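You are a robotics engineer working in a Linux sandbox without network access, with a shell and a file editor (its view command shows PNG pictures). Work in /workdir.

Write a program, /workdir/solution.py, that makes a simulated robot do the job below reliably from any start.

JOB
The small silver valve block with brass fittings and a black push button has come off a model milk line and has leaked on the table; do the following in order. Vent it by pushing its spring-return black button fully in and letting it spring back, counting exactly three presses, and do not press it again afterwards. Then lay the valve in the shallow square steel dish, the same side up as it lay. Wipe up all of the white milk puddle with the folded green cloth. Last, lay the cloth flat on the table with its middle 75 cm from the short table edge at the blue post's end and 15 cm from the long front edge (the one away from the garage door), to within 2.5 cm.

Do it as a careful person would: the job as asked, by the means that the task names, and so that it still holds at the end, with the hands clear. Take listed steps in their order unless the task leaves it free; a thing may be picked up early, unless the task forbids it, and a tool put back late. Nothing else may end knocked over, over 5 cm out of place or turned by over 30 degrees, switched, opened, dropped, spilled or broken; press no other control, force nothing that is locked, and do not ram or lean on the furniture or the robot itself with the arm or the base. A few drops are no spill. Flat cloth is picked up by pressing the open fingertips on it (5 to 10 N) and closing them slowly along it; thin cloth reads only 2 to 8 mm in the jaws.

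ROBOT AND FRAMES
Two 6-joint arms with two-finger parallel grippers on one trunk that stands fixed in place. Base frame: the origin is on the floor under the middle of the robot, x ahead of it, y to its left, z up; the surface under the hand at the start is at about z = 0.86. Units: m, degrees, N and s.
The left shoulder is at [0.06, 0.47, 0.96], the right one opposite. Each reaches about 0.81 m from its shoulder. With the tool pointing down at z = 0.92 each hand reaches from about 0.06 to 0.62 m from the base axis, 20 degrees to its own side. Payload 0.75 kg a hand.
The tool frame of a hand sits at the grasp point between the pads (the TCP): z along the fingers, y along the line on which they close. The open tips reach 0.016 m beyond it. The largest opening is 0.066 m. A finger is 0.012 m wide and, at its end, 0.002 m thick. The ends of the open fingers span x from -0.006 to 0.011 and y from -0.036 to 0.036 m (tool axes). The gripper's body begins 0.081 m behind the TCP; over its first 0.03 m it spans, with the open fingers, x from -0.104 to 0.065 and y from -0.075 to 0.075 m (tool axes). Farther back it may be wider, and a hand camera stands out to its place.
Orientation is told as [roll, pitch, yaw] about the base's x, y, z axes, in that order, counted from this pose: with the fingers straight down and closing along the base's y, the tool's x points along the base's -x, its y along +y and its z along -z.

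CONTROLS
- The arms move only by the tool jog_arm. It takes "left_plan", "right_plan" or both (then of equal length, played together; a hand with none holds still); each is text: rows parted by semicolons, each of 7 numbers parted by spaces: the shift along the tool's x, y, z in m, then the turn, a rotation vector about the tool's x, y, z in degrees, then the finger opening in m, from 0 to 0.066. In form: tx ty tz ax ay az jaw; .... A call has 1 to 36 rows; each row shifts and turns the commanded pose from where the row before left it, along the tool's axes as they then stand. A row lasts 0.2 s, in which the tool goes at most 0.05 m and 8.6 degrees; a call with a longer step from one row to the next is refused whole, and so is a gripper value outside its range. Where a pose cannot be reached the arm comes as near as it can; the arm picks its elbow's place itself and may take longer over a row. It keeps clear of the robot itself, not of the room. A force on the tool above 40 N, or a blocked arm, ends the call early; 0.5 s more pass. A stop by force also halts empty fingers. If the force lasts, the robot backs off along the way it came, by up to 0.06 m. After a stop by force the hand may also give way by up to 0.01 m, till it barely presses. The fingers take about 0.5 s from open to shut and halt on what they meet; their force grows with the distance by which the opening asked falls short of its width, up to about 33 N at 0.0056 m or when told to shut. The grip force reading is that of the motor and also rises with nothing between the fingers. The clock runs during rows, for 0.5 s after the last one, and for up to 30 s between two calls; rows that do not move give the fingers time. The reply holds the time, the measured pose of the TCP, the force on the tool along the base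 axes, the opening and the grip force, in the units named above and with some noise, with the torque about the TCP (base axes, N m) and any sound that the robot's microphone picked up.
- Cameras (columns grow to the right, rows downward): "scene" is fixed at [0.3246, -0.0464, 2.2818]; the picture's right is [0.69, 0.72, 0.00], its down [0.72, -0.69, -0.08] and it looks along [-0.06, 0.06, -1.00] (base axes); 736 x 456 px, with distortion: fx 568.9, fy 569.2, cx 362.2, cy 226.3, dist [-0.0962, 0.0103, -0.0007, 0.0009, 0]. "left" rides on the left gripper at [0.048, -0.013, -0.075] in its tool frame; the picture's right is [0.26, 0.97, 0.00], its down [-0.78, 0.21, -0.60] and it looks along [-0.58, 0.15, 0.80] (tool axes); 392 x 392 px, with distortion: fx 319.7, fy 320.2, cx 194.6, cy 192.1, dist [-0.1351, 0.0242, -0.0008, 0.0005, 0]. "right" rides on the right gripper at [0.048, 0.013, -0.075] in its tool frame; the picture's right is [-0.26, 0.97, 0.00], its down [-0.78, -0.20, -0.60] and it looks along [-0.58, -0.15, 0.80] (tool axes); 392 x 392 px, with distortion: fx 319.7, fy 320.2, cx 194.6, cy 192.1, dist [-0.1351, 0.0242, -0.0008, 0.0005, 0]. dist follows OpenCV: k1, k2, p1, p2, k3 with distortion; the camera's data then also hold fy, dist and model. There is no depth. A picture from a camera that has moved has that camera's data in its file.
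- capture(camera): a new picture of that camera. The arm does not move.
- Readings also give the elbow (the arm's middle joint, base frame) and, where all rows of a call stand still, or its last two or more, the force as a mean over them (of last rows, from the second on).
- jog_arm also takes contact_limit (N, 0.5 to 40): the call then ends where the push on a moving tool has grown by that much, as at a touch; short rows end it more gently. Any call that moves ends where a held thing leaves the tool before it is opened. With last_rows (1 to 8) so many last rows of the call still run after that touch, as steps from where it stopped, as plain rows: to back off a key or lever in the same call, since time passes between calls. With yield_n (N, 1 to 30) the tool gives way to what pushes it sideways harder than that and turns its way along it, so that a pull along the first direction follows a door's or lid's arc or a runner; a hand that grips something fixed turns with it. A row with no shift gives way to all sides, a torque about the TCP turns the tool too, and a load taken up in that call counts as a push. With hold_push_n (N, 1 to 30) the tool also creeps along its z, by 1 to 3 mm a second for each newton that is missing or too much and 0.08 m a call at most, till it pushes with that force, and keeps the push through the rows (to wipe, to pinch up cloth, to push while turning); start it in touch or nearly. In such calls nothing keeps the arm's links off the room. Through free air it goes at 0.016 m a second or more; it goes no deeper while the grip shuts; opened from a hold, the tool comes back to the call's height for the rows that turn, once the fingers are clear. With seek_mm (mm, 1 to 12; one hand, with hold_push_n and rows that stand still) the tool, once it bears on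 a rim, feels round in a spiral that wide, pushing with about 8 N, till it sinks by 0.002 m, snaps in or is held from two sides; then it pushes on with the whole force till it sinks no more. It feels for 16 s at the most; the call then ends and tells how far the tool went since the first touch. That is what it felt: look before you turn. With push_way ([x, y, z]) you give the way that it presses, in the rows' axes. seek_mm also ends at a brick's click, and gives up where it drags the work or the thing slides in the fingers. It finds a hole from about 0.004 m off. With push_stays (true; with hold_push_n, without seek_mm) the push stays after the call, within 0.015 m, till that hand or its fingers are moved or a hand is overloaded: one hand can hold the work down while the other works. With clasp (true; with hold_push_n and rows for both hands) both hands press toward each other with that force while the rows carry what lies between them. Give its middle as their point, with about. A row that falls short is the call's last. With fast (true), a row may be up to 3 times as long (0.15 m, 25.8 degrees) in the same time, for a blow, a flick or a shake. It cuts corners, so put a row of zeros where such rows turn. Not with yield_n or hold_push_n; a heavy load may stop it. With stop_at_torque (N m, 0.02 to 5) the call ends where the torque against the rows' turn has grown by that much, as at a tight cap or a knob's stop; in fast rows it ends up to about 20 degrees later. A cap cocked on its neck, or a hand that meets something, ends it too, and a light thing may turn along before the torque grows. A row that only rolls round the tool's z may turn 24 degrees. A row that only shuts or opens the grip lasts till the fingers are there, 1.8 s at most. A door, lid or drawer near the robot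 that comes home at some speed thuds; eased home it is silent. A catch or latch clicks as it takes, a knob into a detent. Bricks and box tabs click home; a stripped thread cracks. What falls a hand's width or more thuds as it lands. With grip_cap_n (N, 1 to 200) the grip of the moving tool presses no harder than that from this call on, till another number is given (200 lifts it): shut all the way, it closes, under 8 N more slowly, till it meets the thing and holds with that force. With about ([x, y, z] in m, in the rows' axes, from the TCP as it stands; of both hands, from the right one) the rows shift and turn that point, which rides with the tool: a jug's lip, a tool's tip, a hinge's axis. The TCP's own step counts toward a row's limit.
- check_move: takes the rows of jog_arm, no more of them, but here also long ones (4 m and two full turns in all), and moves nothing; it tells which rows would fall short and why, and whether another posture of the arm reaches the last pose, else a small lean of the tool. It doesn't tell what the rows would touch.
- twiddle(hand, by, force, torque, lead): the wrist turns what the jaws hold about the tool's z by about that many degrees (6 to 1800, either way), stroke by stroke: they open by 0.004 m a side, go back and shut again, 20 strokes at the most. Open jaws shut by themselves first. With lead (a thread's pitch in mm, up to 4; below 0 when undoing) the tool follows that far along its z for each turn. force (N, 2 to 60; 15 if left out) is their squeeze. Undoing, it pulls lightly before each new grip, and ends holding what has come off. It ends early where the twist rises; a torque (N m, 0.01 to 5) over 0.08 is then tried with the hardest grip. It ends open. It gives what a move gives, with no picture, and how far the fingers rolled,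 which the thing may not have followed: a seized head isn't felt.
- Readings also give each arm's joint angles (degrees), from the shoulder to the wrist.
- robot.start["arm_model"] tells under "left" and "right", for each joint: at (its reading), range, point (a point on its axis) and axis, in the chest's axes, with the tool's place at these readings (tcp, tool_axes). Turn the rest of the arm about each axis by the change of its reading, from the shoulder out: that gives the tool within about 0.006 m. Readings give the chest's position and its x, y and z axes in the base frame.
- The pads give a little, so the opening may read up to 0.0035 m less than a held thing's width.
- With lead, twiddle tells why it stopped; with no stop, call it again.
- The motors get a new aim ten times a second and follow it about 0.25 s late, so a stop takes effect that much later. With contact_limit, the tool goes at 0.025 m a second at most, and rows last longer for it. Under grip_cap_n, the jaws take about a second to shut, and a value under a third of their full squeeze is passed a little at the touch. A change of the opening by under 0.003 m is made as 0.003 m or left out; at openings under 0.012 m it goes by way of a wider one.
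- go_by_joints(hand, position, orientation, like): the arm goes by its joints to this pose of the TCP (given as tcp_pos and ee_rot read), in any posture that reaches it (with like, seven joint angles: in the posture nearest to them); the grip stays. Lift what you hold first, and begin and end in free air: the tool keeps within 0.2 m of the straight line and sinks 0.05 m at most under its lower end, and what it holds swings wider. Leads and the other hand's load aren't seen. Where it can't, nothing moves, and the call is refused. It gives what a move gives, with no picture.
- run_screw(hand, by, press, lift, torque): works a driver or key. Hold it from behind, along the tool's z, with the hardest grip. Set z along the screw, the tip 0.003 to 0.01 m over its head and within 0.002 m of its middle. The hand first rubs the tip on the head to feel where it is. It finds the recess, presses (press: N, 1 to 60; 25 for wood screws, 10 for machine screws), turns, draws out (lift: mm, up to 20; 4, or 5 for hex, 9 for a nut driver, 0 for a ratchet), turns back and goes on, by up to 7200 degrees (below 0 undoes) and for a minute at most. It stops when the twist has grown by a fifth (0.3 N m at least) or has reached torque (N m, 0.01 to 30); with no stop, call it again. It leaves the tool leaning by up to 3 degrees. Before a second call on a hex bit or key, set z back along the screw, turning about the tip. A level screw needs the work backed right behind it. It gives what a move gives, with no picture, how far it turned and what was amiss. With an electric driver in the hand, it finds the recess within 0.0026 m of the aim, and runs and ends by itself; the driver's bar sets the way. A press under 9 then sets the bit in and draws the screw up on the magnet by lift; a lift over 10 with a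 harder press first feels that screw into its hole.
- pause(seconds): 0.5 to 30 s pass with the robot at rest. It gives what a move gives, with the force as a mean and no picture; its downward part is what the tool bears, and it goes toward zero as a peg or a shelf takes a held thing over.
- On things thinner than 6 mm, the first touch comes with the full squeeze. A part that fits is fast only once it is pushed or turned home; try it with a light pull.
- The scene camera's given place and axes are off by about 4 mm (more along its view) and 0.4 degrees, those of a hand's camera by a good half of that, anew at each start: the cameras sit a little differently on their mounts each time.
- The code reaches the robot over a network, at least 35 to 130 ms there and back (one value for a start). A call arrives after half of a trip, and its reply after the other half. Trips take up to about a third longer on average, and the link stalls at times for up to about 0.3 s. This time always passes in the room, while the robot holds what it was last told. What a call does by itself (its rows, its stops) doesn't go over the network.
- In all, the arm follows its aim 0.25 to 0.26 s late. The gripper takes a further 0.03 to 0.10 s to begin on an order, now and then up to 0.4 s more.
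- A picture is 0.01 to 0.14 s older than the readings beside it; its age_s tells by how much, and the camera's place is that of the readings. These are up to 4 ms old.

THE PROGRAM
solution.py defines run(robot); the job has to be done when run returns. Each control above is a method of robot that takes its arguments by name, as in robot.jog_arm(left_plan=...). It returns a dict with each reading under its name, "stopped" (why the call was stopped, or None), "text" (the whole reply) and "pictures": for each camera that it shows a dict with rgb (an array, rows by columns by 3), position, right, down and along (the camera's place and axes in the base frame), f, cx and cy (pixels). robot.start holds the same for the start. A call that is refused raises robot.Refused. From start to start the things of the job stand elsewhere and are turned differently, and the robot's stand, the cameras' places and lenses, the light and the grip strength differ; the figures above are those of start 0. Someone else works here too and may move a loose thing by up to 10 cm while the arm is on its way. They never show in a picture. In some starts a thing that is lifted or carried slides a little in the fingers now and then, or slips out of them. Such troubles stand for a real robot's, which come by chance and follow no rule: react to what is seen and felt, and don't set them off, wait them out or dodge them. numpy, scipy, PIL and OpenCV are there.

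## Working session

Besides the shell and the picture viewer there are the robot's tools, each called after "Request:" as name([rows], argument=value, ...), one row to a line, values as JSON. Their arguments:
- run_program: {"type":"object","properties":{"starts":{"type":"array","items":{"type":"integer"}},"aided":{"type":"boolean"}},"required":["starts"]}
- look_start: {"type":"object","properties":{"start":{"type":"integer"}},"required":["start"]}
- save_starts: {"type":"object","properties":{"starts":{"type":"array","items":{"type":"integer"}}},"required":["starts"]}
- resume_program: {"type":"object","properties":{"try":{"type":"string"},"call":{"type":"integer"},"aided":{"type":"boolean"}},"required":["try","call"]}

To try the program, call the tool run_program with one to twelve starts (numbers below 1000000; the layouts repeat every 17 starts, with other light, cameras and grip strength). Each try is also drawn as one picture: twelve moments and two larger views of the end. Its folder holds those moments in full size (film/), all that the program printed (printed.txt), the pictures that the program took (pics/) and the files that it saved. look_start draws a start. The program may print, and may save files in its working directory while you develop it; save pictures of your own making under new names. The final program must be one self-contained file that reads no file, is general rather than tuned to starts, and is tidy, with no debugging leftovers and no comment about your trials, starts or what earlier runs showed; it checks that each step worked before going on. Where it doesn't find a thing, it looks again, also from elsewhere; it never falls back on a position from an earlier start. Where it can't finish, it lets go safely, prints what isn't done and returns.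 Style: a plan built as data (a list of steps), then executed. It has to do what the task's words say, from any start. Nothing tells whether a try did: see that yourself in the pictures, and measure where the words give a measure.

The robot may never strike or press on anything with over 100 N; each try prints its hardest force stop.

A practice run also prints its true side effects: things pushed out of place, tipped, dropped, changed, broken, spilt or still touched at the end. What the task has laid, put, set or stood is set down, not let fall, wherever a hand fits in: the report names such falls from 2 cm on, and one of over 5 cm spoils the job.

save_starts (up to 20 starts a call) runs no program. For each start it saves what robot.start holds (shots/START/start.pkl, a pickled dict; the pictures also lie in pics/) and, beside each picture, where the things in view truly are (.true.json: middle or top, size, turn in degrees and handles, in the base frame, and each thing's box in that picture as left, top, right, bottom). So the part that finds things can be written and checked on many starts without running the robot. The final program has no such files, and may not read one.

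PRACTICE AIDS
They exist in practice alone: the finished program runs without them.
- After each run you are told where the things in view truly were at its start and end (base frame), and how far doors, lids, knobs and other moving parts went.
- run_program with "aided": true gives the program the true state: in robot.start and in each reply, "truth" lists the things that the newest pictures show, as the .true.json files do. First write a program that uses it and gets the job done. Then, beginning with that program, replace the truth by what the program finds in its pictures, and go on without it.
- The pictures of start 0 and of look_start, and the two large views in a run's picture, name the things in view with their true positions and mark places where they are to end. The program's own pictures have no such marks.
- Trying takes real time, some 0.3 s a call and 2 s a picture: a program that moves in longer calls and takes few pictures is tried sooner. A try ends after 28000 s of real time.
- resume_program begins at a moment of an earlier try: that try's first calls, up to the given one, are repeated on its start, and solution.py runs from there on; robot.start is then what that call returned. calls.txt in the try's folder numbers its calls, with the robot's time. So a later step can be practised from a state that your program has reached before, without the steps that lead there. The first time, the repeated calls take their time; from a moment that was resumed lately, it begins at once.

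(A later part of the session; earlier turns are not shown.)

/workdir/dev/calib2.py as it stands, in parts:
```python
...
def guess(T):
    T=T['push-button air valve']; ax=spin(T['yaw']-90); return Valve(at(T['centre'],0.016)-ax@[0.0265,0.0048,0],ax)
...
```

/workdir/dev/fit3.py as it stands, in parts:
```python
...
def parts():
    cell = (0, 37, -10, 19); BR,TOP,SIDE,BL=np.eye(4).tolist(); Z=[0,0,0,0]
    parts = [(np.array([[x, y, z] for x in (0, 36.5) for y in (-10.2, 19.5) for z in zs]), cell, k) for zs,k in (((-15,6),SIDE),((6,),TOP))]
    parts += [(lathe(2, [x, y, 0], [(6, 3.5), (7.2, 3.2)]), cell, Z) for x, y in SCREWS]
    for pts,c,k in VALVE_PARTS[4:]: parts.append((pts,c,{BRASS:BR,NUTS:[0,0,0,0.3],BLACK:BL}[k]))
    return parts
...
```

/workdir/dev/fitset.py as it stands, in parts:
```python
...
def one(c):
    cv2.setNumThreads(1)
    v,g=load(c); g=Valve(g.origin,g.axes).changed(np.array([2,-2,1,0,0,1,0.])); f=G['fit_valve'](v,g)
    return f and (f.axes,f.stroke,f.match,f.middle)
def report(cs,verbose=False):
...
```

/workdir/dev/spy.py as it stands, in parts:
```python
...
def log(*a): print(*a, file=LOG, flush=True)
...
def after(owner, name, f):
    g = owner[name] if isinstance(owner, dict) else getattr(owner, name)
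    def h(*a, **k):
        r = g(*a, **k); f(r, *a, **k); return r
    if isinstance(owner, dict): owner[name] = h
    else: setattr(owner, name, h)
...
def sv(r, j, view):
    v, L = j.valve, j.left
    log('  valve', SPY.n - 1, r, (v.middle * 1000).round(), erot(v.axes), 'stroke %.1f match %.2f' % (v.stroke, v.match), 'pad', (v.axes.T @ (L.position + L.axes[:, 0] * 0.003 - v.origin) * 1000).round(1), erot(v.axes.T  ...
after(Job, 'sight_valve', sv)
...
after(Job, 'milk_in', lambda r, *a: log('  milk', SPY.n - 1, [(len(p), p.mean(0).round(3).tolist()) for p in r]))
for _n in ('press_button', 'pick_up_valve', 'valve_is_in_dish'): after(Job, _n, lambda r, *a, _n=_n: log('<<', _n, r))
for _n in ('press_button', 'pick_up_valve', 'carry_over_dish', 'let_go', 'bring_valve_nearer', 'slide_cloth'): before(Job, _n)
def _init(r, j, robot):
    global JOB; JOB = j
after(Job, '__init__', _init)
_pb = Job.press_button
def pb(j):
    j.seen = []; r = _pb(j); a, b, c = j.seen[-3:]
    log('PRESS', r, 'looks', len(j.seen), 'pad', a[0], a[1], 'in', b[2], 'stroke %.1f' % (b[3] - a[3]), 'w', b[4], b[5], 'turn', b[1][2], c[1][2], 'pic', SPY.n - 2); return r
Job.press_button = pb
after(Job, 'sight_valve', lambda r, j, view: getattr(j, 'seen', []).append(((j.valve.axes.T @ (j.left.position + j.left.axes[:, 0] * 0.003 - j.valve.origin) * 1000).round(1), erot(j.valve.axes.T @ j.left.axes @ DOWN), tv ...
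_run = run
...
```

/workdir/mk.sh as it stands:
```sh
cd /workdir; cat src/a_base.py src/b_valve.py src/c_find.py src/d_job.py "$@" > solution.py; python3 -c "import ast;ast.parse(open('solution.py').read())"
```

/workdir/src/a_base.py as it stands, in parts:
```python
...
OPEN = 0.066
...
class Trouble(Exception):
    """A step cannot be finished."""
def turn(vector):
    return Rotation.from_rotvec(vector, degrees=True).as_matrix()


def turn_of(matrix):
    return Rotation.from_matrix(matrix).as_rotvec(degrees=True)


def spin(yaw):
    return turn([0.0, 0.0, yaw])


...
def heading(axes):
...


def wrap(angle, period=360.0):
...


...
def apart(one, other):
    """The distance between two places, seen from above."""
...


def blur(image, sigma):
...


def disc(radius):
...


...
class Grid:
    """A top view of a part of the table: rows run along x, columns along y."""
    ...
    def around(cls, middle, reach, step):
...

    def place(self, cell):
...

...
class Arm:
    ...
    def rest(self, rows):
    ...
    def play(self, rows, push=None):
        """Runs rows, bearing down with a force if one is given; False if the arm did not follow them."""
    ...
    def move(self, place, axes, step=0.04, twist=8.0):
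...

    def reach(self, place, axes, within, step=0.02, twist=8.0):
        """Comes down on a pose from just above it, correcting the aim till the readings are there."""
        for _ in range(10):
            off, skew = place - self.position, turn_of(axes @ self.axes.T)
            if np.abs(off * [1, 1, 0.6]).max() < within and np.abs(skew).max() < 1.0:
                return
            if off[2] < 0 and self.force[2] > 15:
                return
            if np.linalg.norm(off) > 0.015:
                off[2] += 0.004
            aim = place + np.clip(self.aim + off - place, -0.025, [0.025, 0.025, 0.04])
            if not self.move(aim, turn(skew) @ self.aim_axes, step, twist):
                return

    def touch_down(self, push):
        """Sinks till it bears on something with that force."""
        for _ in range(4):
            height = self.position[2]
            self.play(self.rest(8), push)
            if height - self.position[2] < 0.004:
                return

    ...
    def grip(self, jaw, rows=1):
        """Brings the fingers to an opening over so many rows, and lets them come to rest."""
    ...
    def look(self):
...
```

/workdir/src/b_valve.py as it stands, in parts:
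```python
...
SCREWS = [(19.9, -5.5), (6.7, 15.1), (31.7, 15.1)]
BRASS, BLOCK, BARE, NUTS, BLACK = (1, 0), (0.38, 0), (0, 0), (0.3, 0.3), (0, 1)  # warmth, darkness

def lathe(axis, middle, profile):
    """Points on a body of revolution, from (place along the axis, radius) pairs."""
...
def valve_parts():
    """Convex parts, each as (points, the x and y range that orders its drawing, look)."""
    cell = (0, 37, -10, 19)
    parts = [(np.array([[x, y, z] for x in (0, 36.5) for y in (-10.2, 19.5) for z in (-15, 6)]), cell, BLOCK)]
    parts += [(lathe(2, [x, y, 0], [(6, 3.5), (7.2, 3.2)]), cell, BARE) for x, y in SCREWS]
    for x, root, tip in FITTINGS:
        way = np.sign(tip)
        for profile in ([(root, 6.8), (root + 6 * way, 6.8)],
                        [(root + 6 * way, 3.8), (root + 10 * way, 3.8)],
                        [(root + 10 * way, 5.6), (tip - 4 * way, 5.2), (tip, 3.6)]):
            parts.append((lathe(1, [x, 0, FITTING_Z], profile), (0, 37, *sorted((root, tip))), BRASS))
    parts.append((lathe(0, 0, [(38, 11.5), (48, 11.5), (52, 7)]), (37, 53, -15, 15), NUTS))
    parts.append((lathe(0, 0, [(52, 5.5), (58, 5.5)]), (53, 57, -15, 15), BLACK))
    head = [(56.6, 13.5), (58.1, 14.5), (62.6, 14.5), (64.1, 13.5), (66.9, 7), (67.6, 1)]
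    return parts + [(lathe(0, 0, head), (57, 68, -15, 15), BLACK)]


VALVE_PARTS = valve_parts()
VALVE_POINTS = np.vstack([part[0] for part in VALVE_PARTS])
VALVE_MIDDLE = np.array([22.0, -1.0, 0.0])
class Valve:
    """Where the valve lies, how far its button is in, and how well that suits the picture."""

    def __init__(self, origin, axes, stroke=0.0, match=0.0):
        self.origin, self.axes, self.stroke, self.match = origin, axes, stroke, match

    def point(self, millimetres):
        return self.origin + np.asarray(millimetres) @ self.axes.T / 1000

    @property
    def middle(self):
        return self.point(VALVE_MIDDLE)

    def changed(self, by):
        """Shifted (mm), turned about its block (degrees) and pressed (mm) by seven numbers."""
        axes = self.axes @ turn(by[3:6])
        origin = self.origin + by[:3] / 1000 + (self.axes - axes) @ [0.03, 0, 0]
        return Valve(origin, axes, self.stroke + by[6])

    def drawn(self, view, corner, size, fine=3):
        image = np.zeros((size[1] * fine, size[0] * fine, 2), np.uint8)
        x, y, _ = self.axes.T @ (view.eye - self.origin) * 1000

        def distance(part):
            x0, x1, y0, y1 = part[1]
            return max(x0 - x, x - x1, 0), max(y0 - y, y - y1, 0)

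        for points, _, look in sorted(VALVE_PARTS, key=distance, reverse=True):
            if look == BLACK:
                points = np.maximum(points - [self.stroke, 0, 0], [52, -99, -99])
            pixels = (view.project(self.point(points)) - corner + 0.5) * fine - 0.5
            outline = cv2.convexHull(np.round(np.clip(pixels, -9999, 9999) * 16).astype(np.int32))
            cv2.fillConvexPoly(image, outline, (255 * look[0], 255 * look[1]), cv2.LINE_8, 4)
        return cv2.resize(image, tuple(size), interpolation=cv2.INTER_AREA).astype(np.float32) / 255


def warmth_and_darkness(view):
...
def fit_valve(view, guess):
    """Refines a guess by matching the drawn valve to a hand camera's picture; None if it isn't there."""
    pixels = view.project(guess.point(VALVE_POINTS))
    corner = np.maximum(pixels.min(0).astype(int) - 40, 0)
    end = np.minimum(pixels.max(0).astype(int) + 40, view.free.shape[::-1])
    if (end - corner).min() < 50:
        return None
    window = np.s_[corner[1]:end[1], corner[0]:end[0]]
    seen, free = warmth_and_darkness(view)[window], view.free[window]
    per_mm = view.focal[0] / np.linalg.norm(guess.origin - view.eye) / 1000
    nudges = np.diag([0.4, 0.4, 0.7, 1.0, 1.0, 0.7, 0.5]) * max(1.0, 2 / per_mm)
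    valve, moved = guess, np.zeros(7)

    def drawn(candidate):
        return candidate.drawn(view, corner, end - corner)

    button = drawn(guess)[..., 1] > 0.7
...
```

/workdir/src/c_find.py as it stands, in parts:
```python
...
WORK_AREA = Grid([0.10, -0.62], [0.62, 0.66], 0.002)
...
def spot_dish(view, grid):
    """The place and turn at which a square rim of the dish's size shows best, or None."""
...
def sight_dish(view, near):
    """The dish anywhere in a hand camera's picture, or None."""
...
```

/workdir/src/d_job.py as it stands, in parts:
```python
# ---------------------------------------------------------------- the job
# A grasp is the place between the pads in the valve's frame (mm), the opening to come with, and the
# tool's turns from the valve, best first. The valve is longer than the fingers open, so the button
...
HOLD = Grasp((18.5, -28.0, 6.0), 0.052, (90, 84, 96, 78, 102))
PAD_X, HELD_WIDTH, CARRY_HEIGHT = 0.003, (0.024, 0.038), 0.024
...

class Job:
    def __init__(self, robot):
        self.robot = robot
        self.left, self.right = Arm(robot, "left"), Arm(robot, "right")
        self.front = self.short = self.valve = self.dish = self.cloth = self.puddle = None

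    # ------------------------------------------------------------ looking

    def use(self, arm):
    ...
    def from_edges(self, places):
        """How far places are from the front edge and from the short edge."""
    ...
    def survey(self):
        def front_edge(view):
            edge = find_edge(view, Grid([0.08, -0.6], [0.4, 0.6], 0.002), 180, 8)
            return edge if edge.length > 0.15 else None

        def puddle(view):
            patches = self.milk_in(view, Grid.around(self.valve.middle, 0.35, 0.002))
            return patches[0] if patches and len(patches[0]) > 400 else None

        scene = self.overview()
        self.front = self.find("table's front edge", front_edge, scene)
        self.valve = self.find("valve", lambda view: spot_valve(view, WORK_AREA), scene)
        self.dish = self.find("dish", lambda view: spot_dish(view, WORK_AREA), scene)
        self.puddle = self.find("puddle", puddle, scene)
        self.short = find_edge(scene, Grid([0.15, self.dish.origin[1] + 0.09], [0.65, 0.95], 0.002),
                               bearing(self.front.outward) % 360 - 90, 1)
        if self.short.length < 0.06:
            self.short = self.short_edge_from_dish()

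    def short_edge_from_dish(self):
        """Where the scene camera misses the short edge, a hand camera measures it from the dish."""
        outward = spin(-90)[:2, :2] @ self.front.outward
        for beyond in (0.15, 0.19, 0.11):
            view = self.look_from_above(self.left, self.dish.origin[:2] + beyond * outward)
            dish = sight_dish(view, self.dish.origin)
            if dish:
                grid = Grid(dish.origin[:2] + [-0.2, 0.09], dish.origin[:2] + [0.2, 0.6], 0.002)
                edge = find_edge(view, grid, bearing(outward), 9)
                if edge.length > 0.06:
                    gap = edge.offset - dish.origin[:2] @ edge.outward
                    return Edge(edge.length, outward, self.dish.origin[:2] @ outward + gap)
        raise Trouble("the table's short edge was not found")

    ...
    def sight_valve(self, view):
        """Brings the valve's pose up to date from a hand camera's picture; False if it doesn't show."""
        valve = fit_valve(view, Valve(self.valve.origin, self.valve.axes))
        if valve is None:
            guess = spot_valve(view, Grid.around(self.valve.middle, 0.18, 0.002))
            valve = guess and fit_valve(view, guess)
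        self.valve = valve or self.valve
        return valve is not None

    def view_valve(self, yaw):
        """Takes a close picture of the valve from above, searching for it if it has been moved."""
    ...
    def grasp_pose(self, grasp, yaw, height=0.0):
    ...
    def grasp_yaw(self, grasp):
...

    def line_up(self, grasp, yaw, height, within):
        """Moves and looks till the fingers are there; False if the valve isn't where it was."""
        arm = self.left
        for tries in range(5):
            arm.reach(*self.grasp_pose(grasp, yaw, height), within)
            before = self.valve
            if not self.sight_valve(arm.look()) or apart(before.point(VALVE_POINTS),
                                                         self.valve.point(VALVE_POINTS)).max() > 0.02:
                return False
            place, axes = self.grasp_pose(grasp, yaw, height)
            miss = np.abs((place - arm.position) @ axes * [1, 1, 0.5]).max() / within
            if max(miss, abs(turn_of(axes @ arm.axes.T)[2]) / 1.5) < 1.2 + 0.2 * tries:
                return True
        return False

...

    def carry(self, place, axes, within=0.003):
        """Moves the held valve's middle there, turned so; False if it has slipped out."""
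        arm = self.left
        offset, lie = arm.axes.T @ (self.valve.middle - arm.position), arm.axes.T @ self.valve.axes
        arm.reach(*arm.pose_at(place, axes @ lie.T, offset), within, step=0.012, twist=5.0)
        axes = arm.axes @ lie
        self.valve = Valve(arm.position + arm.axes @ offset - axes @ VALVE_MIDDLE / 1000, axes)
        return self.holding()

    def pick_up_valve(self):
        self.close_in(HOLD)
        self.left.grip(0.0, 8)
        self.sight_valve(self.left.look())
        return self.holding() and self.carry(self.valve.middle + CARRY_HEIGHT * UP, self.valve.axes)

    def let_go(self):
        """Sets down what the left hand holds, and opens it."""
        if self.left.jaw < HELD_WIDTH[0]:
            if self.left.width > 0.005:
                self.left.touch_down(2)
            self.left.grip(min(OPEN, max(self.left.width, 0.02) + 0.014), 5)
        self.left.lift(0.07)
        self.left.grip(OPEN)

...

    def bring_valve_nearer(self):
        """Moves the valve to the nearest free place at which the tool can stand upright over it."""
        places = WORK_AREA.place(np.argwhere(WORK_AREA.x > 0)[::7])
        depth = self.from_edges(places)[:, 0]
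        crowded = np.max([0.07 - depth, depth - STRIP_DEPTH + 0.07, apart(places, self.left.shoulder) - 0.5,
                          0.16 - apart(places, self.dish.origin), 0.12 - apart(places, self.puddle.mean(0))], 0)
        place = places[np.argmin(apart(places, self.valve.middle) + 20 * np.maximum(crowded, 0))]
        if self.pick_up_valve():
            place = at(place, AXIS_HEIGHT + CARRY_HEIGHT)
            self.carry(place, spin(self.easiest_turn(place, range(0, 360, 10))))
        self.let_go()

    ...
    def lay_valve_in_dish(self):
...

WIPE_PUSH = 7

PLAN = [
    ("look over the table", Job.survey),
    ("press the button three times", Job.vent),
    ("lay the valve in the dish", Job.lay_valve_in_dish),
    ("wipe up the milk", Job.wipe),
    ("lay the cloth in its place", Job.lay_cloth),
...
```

```bash
cd /workdir && cp -r src src_v1 && python3 - <<'E'
import re
f='src/b_valve.py'; s=open(f).read()
s=s.replace("BRASS, BLOCK, BARE, NUTS, BLACK = (1, 0), (0.38, 0), (0, 0), (0.3, 0.3), (0, 1)  # warmth, darkness",
 "BRASS, BLOCK, BARE, GLOSSY = (1, 0), (0.38, 0), (0, 0), (0, 1)  # how warm a part looks, and how unsure that is")
a=s.index("    parts.append((lathe(0, 0, [(38"); b=s.index("VALVE_PARTS =")
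s=s[:a]+'''    nuts, stem = [(38, 11.5), (48, 11.5), (52, 7)], [(52, 5.5), (58, 5.5)]
    head = [(56.6, 13.5), (58.1, 14.5), (62.6, 14.5), (64.1, 13.5), (66.9, 7), (67.6, 1)]
    return parts + [(lathe(0, 0, profile), (37, 68, -15, 15), GLOSSY) for profile in (nuts, stem, head)]


'''+s[b:]
s=s.replace('''    """Where the valve lies, how far its button is in, and how well that suits the picture."""

    def __init__(self, origin, axes, stroke=0.0, match=0.0):
        self.origin, self.axes, self.stroke, self.match = origin, axes, stroke, match
''','''    """Where the valve lies, and how well that suits the picture."""

    def __init__(self, origin, axes, match=0.0):
        self.origin, self.axes, self.match = origin, axes, match
''')
s=s.replace('''"""Shifted (mm), turned about its block (degrees) and pressed (mm) by seven numbers."""
        axes = self.axes @ turn(by[3:6])
        origin = self.origin + by[:3] / 1000 + (self.axes - axes) @ [0.03, 0, 0]
        return Valve(origin, axes, self.stroke + by[6])''','''"""Shifted (mm) and turned about its middle (degrees) by six numbers."""
        axes = self.axes @ turn(by[3:])
        return Valve(self.middle + (by[:3] - axes @ VALVE_MIDDLE) / 1000, axes)''')
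s=s.replace('''            if look == BLACK:
                points = np.maximum(points - [self.stroke, 0, 0], [52, -99, -99])
''','')
a=s.index("    seen, free = warmth_and")
s=s[:a]+'''    seen, free = warmth_and_darkness(view)[window][..., 0], view.free[window]
    per_mm = view.focal[0] / np.linalg.norm(guess.origin - view.eye) / 1000
    nudges = np.diag([0.4, 0.4, 0.7, 1.0, 1.0, 0.7]) * max(1.0, 2 / per_mm)
    valve, moved = guess, np.zeros(6)

    def warmth(by):
        return valve.changed(by).drawn(view, corner, end - corner)[..., 0]

    for width, stiffness in [(3.0, 3.0)] * 4 + [(1.5, 0.5)] * 4 + [(0.6, 0.1)] * 5:
        drawn, unsure = cv2.split(valve.drawn(view, corner, end - corner))
        weight = (cv2.dilate(drawn, disc(int(per_mm * (1 + 3 * width)))) > 0.04) * (unsure < 0.1) * free

        def soft(difference):
            return blur(difference * weight, max(0.7, width * per_mm))[::2, ::2].ravel().astype(float)

        slopes = np.column_stack([soft(warmth(nudge) - warmth(-nudge)) / (2 * nudge.sum()) for nudge in nudges])
        prior = stiffness * np.diag([0.001, 0.001, 0.01, 0.1, 0.1, 0.001])
        change = np.linalg.solve(slopes.T @ slopes + prior, slopes.T @ soft(seen - drawn) - prior @ moved)
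        change = np.clip(change, -6, 6)
        valve, moved = valve.changed(change), moved + change
    wanted, found = (drawn > 0.7) * weight, (seen > 0.7) * weight
    valve.match = (wanted * found).sum() / (np.maximum(wanted, found).sum() + 30)
    return valve if valve.match > 0.6 else None


'''
open(f,'w').write(s)

f='src/a_base.py'; s=open(f).read()
a=s.index("    def reach("); b=s.index("    def touch_down")
s=s[:a]+'''    def reach(self, place, axes, within, step=0.02, twist=8.0):
        """Comes down on a pose, correcting the aim till the readings are there; False if it is held up."""
        for _ in range(10):
            off, skew, height = place - self.position, turn_of(axes @ self.axes.T), self.position[2]
            if np.abs(off * [1, 1, 0.6]).max() < within and np.abs(skew).max() < 1.0:
                break
            if np.linalg.norm(off) > 0.015:
                off[2] += 0.004
            aim = place + np.clip(self.aim + off - place, [-0.025, -0.025, -0.018], [0.025, 0.025, 0.04])
            if not self.move(aim, turn(skew) @ self.aim_axes, step, twist):
                return False
            if place[2] < height < self.position[2] + 0.001 and (self.force[2] > 15 or aim[2] < height - 0.02):
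                self.move(np.r_[aim[:2], height + 0.02], self.aim_axes, step)
                return False
        return True

'''+s[b:]
open(f,'w').write(s)
E
export OMP_NUM_THREADS=1 OPENBLAS_NUM_THREADS=1; sed -i 's/\[2,-2,1,0,0,1,0.\]/[2,-2,1,0,0,1.]/; s/f.stroke/0/' dev/fitset.py; python3 dev/fitset.py 'runs/01[23]_*' | cut -c1-110; grep -B12 -A25 'left the tool' runs/013_start24/log.txt | tr -s ' ' | cut -c1-190
```

```text
runs/012_start0 pitch [-1  0  0  0  0  0  0  0 -1 -1  0  1  1] free [0 0] in [0 0 0]
runs/013_start10 pitch [ 0  1  1  1  0  1  0  0 -1 -2 -1 -1 -1  1  2] free [0 0] in [0 0 0]
runs/013_start13 pitch [ 1  1  1  0 -1  0 -1 -1  0 -2 -1 -3  0  1] free [0 0] in [0 0 0]
runs/013_start15 pitch [ 0  1  2  1 -2  0  1 -5 -2  0  0  0  0 -1] free [0 0] in [0 0 0]
runs/013_start22 pitch [ 3  1  1  1  1  1  1  0  0 -1  0 -1 -1 -1 -1 -1 -1  0  0 -1  1 -1  0  0] free [0 0] in
runs/013_start24 pitch [ 0  0 -1  0  1  0 -2  1 -1  0  1  2  0 -1  0 -1  0 -1  0] free [0 0] in [0 0 0]
runs/013_start6 pitch [ 1 -1  0  0 -1  0  0 -1  0  0  0 -2  1] free [0 0] in [0 0 0]
n 139 fail 0 pitch sd 1.03 max 5.0 roll sd 0.68 max 1.8 free 0.0±0.0 in 0.0±0.0
 mv l 126.2 n 4 push None [231.3 65. 909.9] [ 4.8 1.8 -3.8] lag [ 1.1 0.6 -3.6] F [-7.9 16. -1.1] w 0.0661 0.1 q [86.1, -0.5, 75.2, 63.5] 64
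 mv l 127.1 n 2 push None [231.5 64.1 910.2] [ 4.6 1.7 -3.8] lag [ 1.2 -0.7 -3.2] F [-4.2 11.1 -0.1] w 0.0661 0.2 q [86.0, -0.5, 75.1, 63.5] 64
 valve 21 True [255. 58. 876.] [ -1. 4.3 -93.8] stroke -0.0 match 0.88 pad [ 14.9 -28.5 33.7] [ 0.2 0.7 89.8] ([0.259, 0.047, 0.874], -5.0, 0, -0.0) w 0.0661
 mv l 128.7 n 2 push None [233.8 59.4 913. ] [ 4.1 0.9 -3.3] lag [-0.8 0.2 -4. ] F [-6.1 17.2 -1.9] w 0.0661 0.1 q [85.0, -1.0, 75.2, 64.4] 64
 valve 22 True [255. 58. 875.] [ -0.6 4.4 -93.8] stroke 0.1 match 0.88 pad [ 19.2 -25.9 37.7] [-0.3 0.3 90.4] ([0.259, 0.047, 0.874], -5.0, 0, -0.0) w 0.0661
 mv l 130.6 n 3 push None [233.9 59.2 912.8] [ 4.2 0.9 -3.3] lag [-0.9 0.4 -3.8] F [-6.1 17.1 -1.4] w 0.0519 0.0 q [84.9, -1.0, 75.2, 64.4] 64
 mv l 132.1 n 5 push None [232.9 60.5 889.6] [ 4. 0.6 -3.9] lag [-2.1 2.6 -7.9] F [ 2.6 -3.2 5.5] w 0.0519 0.0 q [87.8, -1.3, 70.8, 64.1] 64
 mv l 133.1 n 2 push None [231.3 62.7 880.9] [ 4. 0.6 -4. ] lag [-1.6 2.6 -7.2] F [ 1.7 -2.5 6. ] w 0.0519 0.1 q [89.2, -1.3, 69.2, 64.2] 64
 valve 23 True [255. 57. 875.] [ -0.8 4.4 -93.7] stroke 0.0 match 0.87 pad [ 18.1 -28.8 4.9] [-0.5 -0.2 89.6] ([0.259, 0.047, 0.874], -5.0, 0, -0.0) w 0.0519
 mv l 136.6 n 10 push None [231. 63.1 879.3] [ 4.4 0.5 -4. ] lag [-1.3 2.2 -5.6] F [ 2.2 -5.3 6.7] w 0.0302 32.3 q [89.3, -1.5, 69.3, 64.4] 64
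 valve 24 True [256. 58. 876.] [ -0.4 4.4 -95.1] stroke 0.0 match 0.88 pad [ 18.4 -29.7 3.3] [-0.1 0.1 91.1] ([0.259, 0.047, 0.874], -7.0, 0, -0.0) w 0.0302
 mv l 138.8 n 6 push None [228.9 68.3 887.4] [ 6.7 1.6 -3.8] lag [ 0.8 -3. 14.3] F [ -0.8 2.9 -10.6] w 0.0302 32.7 q [87.7, -1.5, 73.4, 64.4] 64
STOPPED 140.8 stopped in row 5 (left hand): the held thing left the tool; the commanded pose is now the measured one
 mv l 140.8 n 5 push None [230.9 62.6 909.2] [ 4.2 0.4 -3.8] lag [0. 0. 0.] F [ 0.6 -2.4 1.2] w 0.0 25.7 q [86.7, -1.5, 73.9, 64.5] 64
<< pick_up_valve False
>> let_go 140.8
 mv l 143.1 n 7 push None [230.9 62.6 909.2] [ 4.2 0.4 -3.8] lag [0. 0. 0.] F [ 0.7 -2.4 1. ] w 0.0339 0.1 q [86.7, -1.5, 73.9, 64.5] 64
 mv l 144.7 n 5 push None [230.4 64.5 919.5] [ 5.7 1.1 -3.7] lag [ 0.5 -1.9 14.5] F [-0.7 -0.2 -8.7] w 0.0339 0.0 q [84.7, -1.5, 77.5, 64.5] 64
 mv l 146.0 n 4 push None [230.5 63.6 930.2] [ 4.7 0.6 -3.8] lag [ 0.9 -2.9 14.3] F [ 1.4 -1.1 -8.6] w 0.0339 0.2 q [84.3, -1.5, 77.9, 64.5] 64
 mv l 147.4 n 3 push None [230.8 62.9 932.5] [ 4.3 0.4 -3.8] lag [ 0.6 -2.2 12. ] F [ 4.7 -10.2 -3.7] w 0.0661 0.0 q [84.3, -1.5, 77.7, 64.5] 64
 mv l 148.6 n 3 push None [230.8 62.9 932.5] [ 4.3 0.4 -3.8] lag [ 0.6 -2.2 12. ] F [ 5.2 -10.3 -2.9] w 0.0661 0.0 q [84.3, -1.5, 77.7, 64.5] 64
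 mv l 150.3 n 6 push None [ 217.6 56.8 1018.1] [ 0.1 0. -3.7] lag [-0.7 0.7 13.4] F [ 0.8 -1.5 -9. ] w 0.0661 0.1 q [75.8, 0.0, 87.7, 65.4] 65
 valve 25 True [251. 66. 873.] [ -1.6 4. -91.8] stroke 0.2 match 0.88 pad [ 21.7 -41.6 144.2] [-3.9 -1.7 88.1] ([0.257, 0.052, 0.874], -3.0, 0, -0.0) w 0.0661
 dishspot 25 None
 mv l 154.2 n 14 push None [ 329.3 470.4 1098. ] [-1.2 0. -0.1] lag [ 0.8 -0.3 2. ] F [-11.3 -1.2 -9.3] w 0.0661 0.1 q [100.3, 1.2, 96.5, -1.0] -1
 mv l 156.7 n 10 push None [ 232. 675.6 1092.1] [-0.9 1.4 49.7] lag [1.7 1.3 7.9] F [-5.5 -9. -6.9] w 0.0661 0.0 q [100.9, 0.8, 96.6, -0.9] -1
 mv l 159.3 n 10 push None [ 14.4 734.9 1091.1] [-0.3 2.4 99.6] lag [-1.2 1.1 8.9] F [ 2.4 -10.2 -6.8] w 0.0661 0.0 q [100.4, 0.3, 97.3, -0.4] 0
 dishspot 26 (array([0.3642, 0.1968, 0.86 ]), 45, 0.59)
 valvespot 27 (array([0.2487, 0.0482, 0.876 ]), -96, 0.9)
<< valve_is_in_dish False
>> pick_up_valve 159.3
 mv l 163.0 n 10 push None [ 229.6 676.9 1093. ] [-1. 1.3 50.5] lag [4.1 0. 7. ] F [-7.7 -8.3 -7. ] w 0.0661 0.2 q [100.9, 1.0, 96.7, -0.9] -1
 mv l 165.5 n 10 push None [ 328.8 471.2 1097.5] [-1. 0.3 0. ] lag [ 1.3 -1.1 2.5] F [-11. 0.9 -8.9] w 0.0661 0.1 q [100.3, 1.0, 96.6, -0.8] -1
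 mv l 166.7 n 3 push None [ 328.8 471.2 1097.6] [-1. 0.3 0. ] lag [ 1.3 -1.1 2.4] F [-10.8 1.2 -8.5] w 0.0661 0.0 q [100.3, 1.0, 96.6, -0.8] -1
 mv l 170.2 n 15 push None [209.3 52.9 996.1] [ 0.5 -0.4 -5.8] lag [ 0.9 -1.6 -3.7] F [-5.5 16.8 -5.5] w 0.0661 0.1 q [79.1, -0.5, 84.0, 64.7] 65
 mv l 171.2 n 2 push None [209.3 50.4 990.1] [-0.2 -0.4 -6.1] lag [ 0.5 0.4 -7.8] F [ 1.2 -3.1 6.2] w 0.0661 0.0 q [80.0, -0.2, 82.2, 64.4] 64
 valvespot 28 (array([0.2537, 0.0662, 0.876 ]), -90, 0.92)
 valve 28 True [252. 66. 873.] [ -1.4 2.9 -91.8] stroke 0.2 match 0.88 pad [ 32.3 -49.1 116.2] [-3.1 -2.1 85.8] ([0.257, 0.052, 0.874], -3.0, 0, -0.0) w 0.0661
```

```bash
cd /workdir && python3 - <<'E'
f='src/d_job.py'; s=open(f).read()
a=s.index("# A grasp is"); b=s.index("class Job")
s=s[:a]+'''# A grasp is the place between the pads in the valve's frame (mm), the opening to come with, the width
# when shut, and the tool's turns from the valve, best first. The valve is longer than the fingers
# open, so the button is pressed by a slanting squeeze against the root of the single fitting.

Grasp = namedtuple("Grasp", "spot opening width yaws")
SQUEEZE = Grasp((40.5, 22.3, 8.0), OPEN, 0.049, (-109, 71))
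HOLDS = [Grasp((18.5, -28.0, 6.0), 0.05, 0.031, (90, 84, 96, 78, 102)),
         Grasp((21.0, 34.0, 6.0), 0.032, 0.011, (-90, -84, -96, -78, -102))]
PRESSES = 3
PAD_X, CARRY_HEIGHT, WIPE_PUSH = 0.003, 0.024, 7
CLOTH_GOAL = np.array([0.15, 0.75])  # from the front edge, from the short edge
STRIP_DEPTH = 0.275                  # how far from the front edge the table is clear
EDGE_LIP = 0.005                     # how far the short edge lies beyond the bright top's border


'''+s[b:]
s=s.replace("WIPE_PUSH = 7\n\nPLAN","PLAN")
s=s.replace('''            self.short = self.short_edge_from_dish()
''','''            self.short = self.short_edge_from_dish()
        self.short = self.short._replace(offset=self.short.offset + EDGE_LIP)
''')
s=s.replace("dish = sight_dish(view, self.dish.origin)","dish = spot_dish(view, Grid.around(self.dish.origin, 0.15, 0.002))")
s=s.replace("fit_valve(view, Valve(self.valve.origin, self.valve.axes))","fit_valve(view, self.valve)")
a=s.index("    def line_up"); b=s.index("    def carry(")
s=s[:a]+'''    def room(self, places):
        """How far places are from the dish and from what stands behind the clear strip."""
        return np.minimum(STRIP_DEPTH - self.from_edges(places)[:, 0], apart(places, self.dish.origin) - 0.085)

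    def room_for(self, grasp):
        corners = [[x, sign * (500 * grasp.opening + 8), 0] for x in (-8, 8) for sign in (-1, 1)]
        return self.room(self.valve.point(grasp.spot + corners @ spin(grasp.yaws[0]).T)).min()

    def lies_handy(self):
        """Whether the tool can stand upright over the valve, with room for the fingers and for the valve's recoil."""
        upright = -self.grasp_pose(SQUEEZE, self.grasp_yaw(SQUEEZE))[1][:, 2] @ self.valve.axes[:, 2]
        return (upright > np.cos(np.radians(5.5)) and self.from_edges(self.valve.middle)[0] > 0.03
                and self.room_for(SQUEEZE) > 0 and self.room(self.valve.point(VALVE_POINTS)).min() > 0.01)

    def line_up(self, grasp, yaw, height, within):
        """Moves and looks till the fingers are there; False if they are held up or the valve has gone."""
        arm, held_up = self.left, 0
        for tries in range(5):
            held_up += not arm.reach(*self.grasp_pose(grasp, yaw, height), within)
            before = self.valve.point(VALVE_POINTS)
            if not self.sight_valve(arm.look()) or apart(before, self.valve.point(VALVE_POINTS)).max() > 0.02:
                break
            place, axes = self.grasp_pose(grasp, yaw, height)
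            miss = np.abs((place - arm.position) @ axes * [1, 1, 0.5]).max() / within
            if max(miss, abs(turn_of(axes @ arm.axes.T)[2]) / 1.5) < 1.2 + 0.2 * tries:
                return True
            if held_up > 1:
                break
        return False

    def close_in(self, grasp, choosy=False):
        """Brings the open fingers round the valve; False if that fails or, when choosy, the valve lies awkwardly."""
        for _ in range(2):
            self.view_valve(heading(self.valve.axes) + self.grasp_yaw(grasp))
            if choosy and not self.lies_handy():
                break
            yaw = self.grasp_yaw(grasp)
            if self.line_up(grasp, yaw, 0.035, 0.002):
                self.left.grip(grasp.opening)
                if self.line_up(grasp, yaw, 0.0, 0.001 if grasp is SQUEEZE else 0.002):
                    self.grasp = grasp
                    return True
        return False

    def press_button(self):
        """One squeeze and release; gives how often the button clicked home."""
        arm = self.left
        clicks = arm.clicks
        arm.grip(SQUEEZE.width - 0.007, 8)
        arm.grip(OPEN)
        self.sight_valve(arm.look())
        return arm.clicks - clicks

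    def vent(self):
        presses, moved = 0, False
        for _ in range(4 * PRESSES):
            moved = not self.close_in(SQUEEZE, choosy=not moved)
            if moved:
                self.shift_valve()
            else:
                presses += self.press_button()
            if presses >= PRESSES:
                break
        if presses != PRESSES:
            raise Trouble(f"the button went in {presses} times")

    def holding(self):
        return abs(self.left.width - self.grasp.width) < 0.006

'''+s[b:]
s=s.replace('''        self.close_in(HOLD)
        self.left.grip(0.0, 8)''','''        grasps = sorted(HOLDS, key=lambda grasp: -min(self.room_for(grasp), 0.01))
        if not any(self.close_in(grasp) for grasp in 2 * grasps):
            raise Trouble("the fingers could not be brought round the valve")
        self.left.grip(0.0, 8)''')
s=s.replace('''        if self.left.jaw < HELD_WIDTH[0]:
            if self.left.width > 0.005:
                self.left.touch_down(2)
            self.left.grip(min(OPEN, max(self.left.width, 0.02) + 0.014), 5)''','''        if self.left.jaw == 0:
            if self.left.width > 0.004:
                self.left.touch_down(2)
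            self.left.grip(min(OPEN, self.left.width + 0.014), 5)''')
a=s.index("    def bring_valve_nearer"); b=s.index("        place = places[np.argmin")
s=s[:a]+'''    def shift_valve(self):
        """Moves the valve to the nearest roomy place at which the tool can stand upright over it."""
        places = WORK_AREA.place(np.argwhere(WORK_AREA.x > 0)[::7])
        crowded = np.max([0.09 - self.from_edges(places)[:, 0], 0.09 - self.room(places),
                          apart(places, self.left.shoulder) - 0.5, 0.12 - apart(places, self.puddle.mean(0))], 0)
'''+s[b:]
s=s.replace("self.cloth = self.puddle = None","self.cloth = self.puddle = self.grasp = None")
open(f,'w').write(s)
f='dev/spy.py'; s=open(f).read()
s=s.replace("'stroke %.1f match %.2f' % (v.stroke, v.match)","'stroke 0 match %.2f' % v.match").replace('bring_valve_nearer','shift_valve').replace('j.valve.stroke','0')
s=s.replace("('press_button', 'pick_up_valve', 'valve_is_in_dish')","('close_in', 'lies_handy', 'pick_up_valve', 'valve_is_in_dish')")
a=s.index("def pb(j):"); b=s.index("Job.press_button = pb")
s=s[:a]+'''def tpose():
    v = SPY.T.get('push-button air valve')
    if not v: return JOB.valve
    ax = spin(v['yaw'] - 90); return Valve(np.array(v['centre']) + [0, 0, 0.002] - ax @ [0.0265, 0.0048, 0], ax)
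GR = []
after(Arm, 'grip', lambda r, s, *a: GR.append((s.width, s.reply[s.side + '_gripper_force'])))
def pb(j, *k):
    a = j.seen[-1]; p = tpose(); GR.clear(); r = _pb(j, *k); q = tpose()
    log('PRESS', r, 'looks', len(j.seen), 'pad', a[0], a[1], 'w', GR[0], 'drift', ((q.middle - p.middle) @ p.axes * 1000)[:2].round(), round(wrap(heading(q.axes) - heading(p.axes))), 'pic', SPY.n - 2); j.seen = []; return r
'''+s[b:]
s=s.replace("global JOB; JOB = j","global JOB; JOB = j; j.seen = []")
open(f,'w').write(s)
E
cat > dev/x_drift.py <<'E'
def _pb(j, how):
    arm = j.left; clicks = arm.clicks
    arm.grip(SQUEEZE.width - 0.007, 8)
    if how == 'fast': arm.grip(OPEN)
    if how == 'slow': arm.jaw = OPEN; arm.play([[0.0] * 6 + [o] for o in np.repeat(np.arange(0.045, 0.0661, 0.003), 2).clip(0, OPEN)] + arm.rest(1))
    if how == 'steps':
        for o in (0.047, 0.051, 0.055, 0.059, 0.066): arm.grip(o); j.sight_valve(arm.look())
    j.sight_valve(arm.look()); log('PRESS how', how, SQUEEZE)
    return arm.clicks - clicks
def drift(j):
    global SQUEEZE
    S = SQUEEZE
    for how, spot, yaw in [('fast', S.spot, -109), ('slow', S.spot, -109), ('steps', S.spot, -109), ('fast', (40.5, 24.3, 8), -109), ('fast', (40.5, 22.3, 11), -109), ('slow', S.spot, 71), ('fast', S.spot, 71)]:
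        SQUEEZE = S._replace(spot=spot, yaws=(yaw,))
        if j.close_in(SQUEEZE): j.press_button(how)
    HOLDS.reverse(); j.shift_valve(); j.lay_valve_in_dish()
PLAN[1:] = [('drift', drift)]
E
sh mk.sh dev/spy.py dev/x_drift.py
```

```text
(no output)
```

Request:
run_program(starts=[0], aided=true)

```text
start 0: the program ran to its end; ended at 346 s after 263 calls; force stops 0; side effects: folded cloth was laid on the spill, not wiped over it; picture: runs/014_start0/film.png
truly, at the start (base frame, m): black valve button middle [0.335, 0.151, 0.876], slid to -0.0 (shut 0.0, open 0.004); push-button air valve middle [0.299, 0.153, 0.874], turned 96.0 degrees; weigh dish top [0.375, 0.425, 0.864], turned -12.0 degrees; folded cleaning cloth middle [0.31, -0.215, 0.87], turned -33.0 degrees; table front strip top [0.325, -0.12, 0.86], turned -90.0 degrees; square weighing dish middle [0.375, 0.425, 0.866], turned -12.0 degrees; steel spur gear middle [0.525, -0.255, 0.874], turned -90.0 degrees; set-screw shaft collar middle [0.5, -0.33, 0.867], turned -90.0 degrees; bearing inner ring middle [0.621, 0.313, 0.892], turned to 0.0 degrees (shut 0.0, open 360.0); scrubbing brush middle [0.615, -0.265, 0.877], turned -8.0 degrees; black pillow block bearing middle [0.623, 0.313, 0.893], turned -90.0 degrees
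truly, at the end (base frame, m): black valve button middle [0.397, 0.452, 0.88], slid to -0.0 (shut 0.0, open 0.004); push-button air valve middle [0.364, 0.439, 0.878], turned 120.0 degrees; weigh dish top [0.375, 0.425, 0.864], turned -12.0 degrees; folded cleaning cloth middle [0.31, -0.215, 0.87], turned -33.0 degrees; table front strip top [0.325, -0.12, 0.86], turned -90.0 degrees; square weighing dish middle [0.375, 0.425, 0.866], turned -12.0 degrees; dark v-belt sheave middle [0.604, 0.452, 0.872], turned -90.0 degrees; split coupling cover middle [0.61, 0.576, 0.892], turned -90.0 degrees; bearing inner ring middle [0.621, 0.313, 0.892], turned to 0.0 degrees (shut 0.0, open 360.0); black pillow block bearing middle [0.623, 0.313, 0.893], turned -90.0 degrees; polished stepped shaft middle [0.672, 0.427, 0.873], turned -90.0 degrees; long puller jaw middle [0.728, 0.435, 0.868], turned to -0.0 degrees (shut -4.0, open 45.0); short puller jaw middle [0.749, 0.403, 0.868], turned to -0.0 degrees (shut -4.0, open 45.0); two-jaw gear puller middle [0.766, 0.433, 0.871], turned -146.0 degrees
truly, parts that move: black valve button slides from 0 (shut) to 4 (open) mm: -0 at the start, -0 to 4 on the way, -0 at the end; bearing inner ring turns from 0 (shut) to 360 (open) degrees: 0 at the start, 0 to 0 on the way, 0 at the end; long puller jaw turns from -4 (shut) to 45 (open) degrees: -0 at the start, -0 to -0 on the way, -0 at the end; short puller jaw turns from -4 (shut) to 45 (open) degrees: -0 at the start, -0 to -0 on the way, -0 at the end; puller forcing screw turns from 0 (shut) to 6912 (open) degrees: 1440 at the start, 1440 to 1440 on the way, 1440 at the end
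Done: look over the table.
Done: drift.
t 345.7 clicks 7
```

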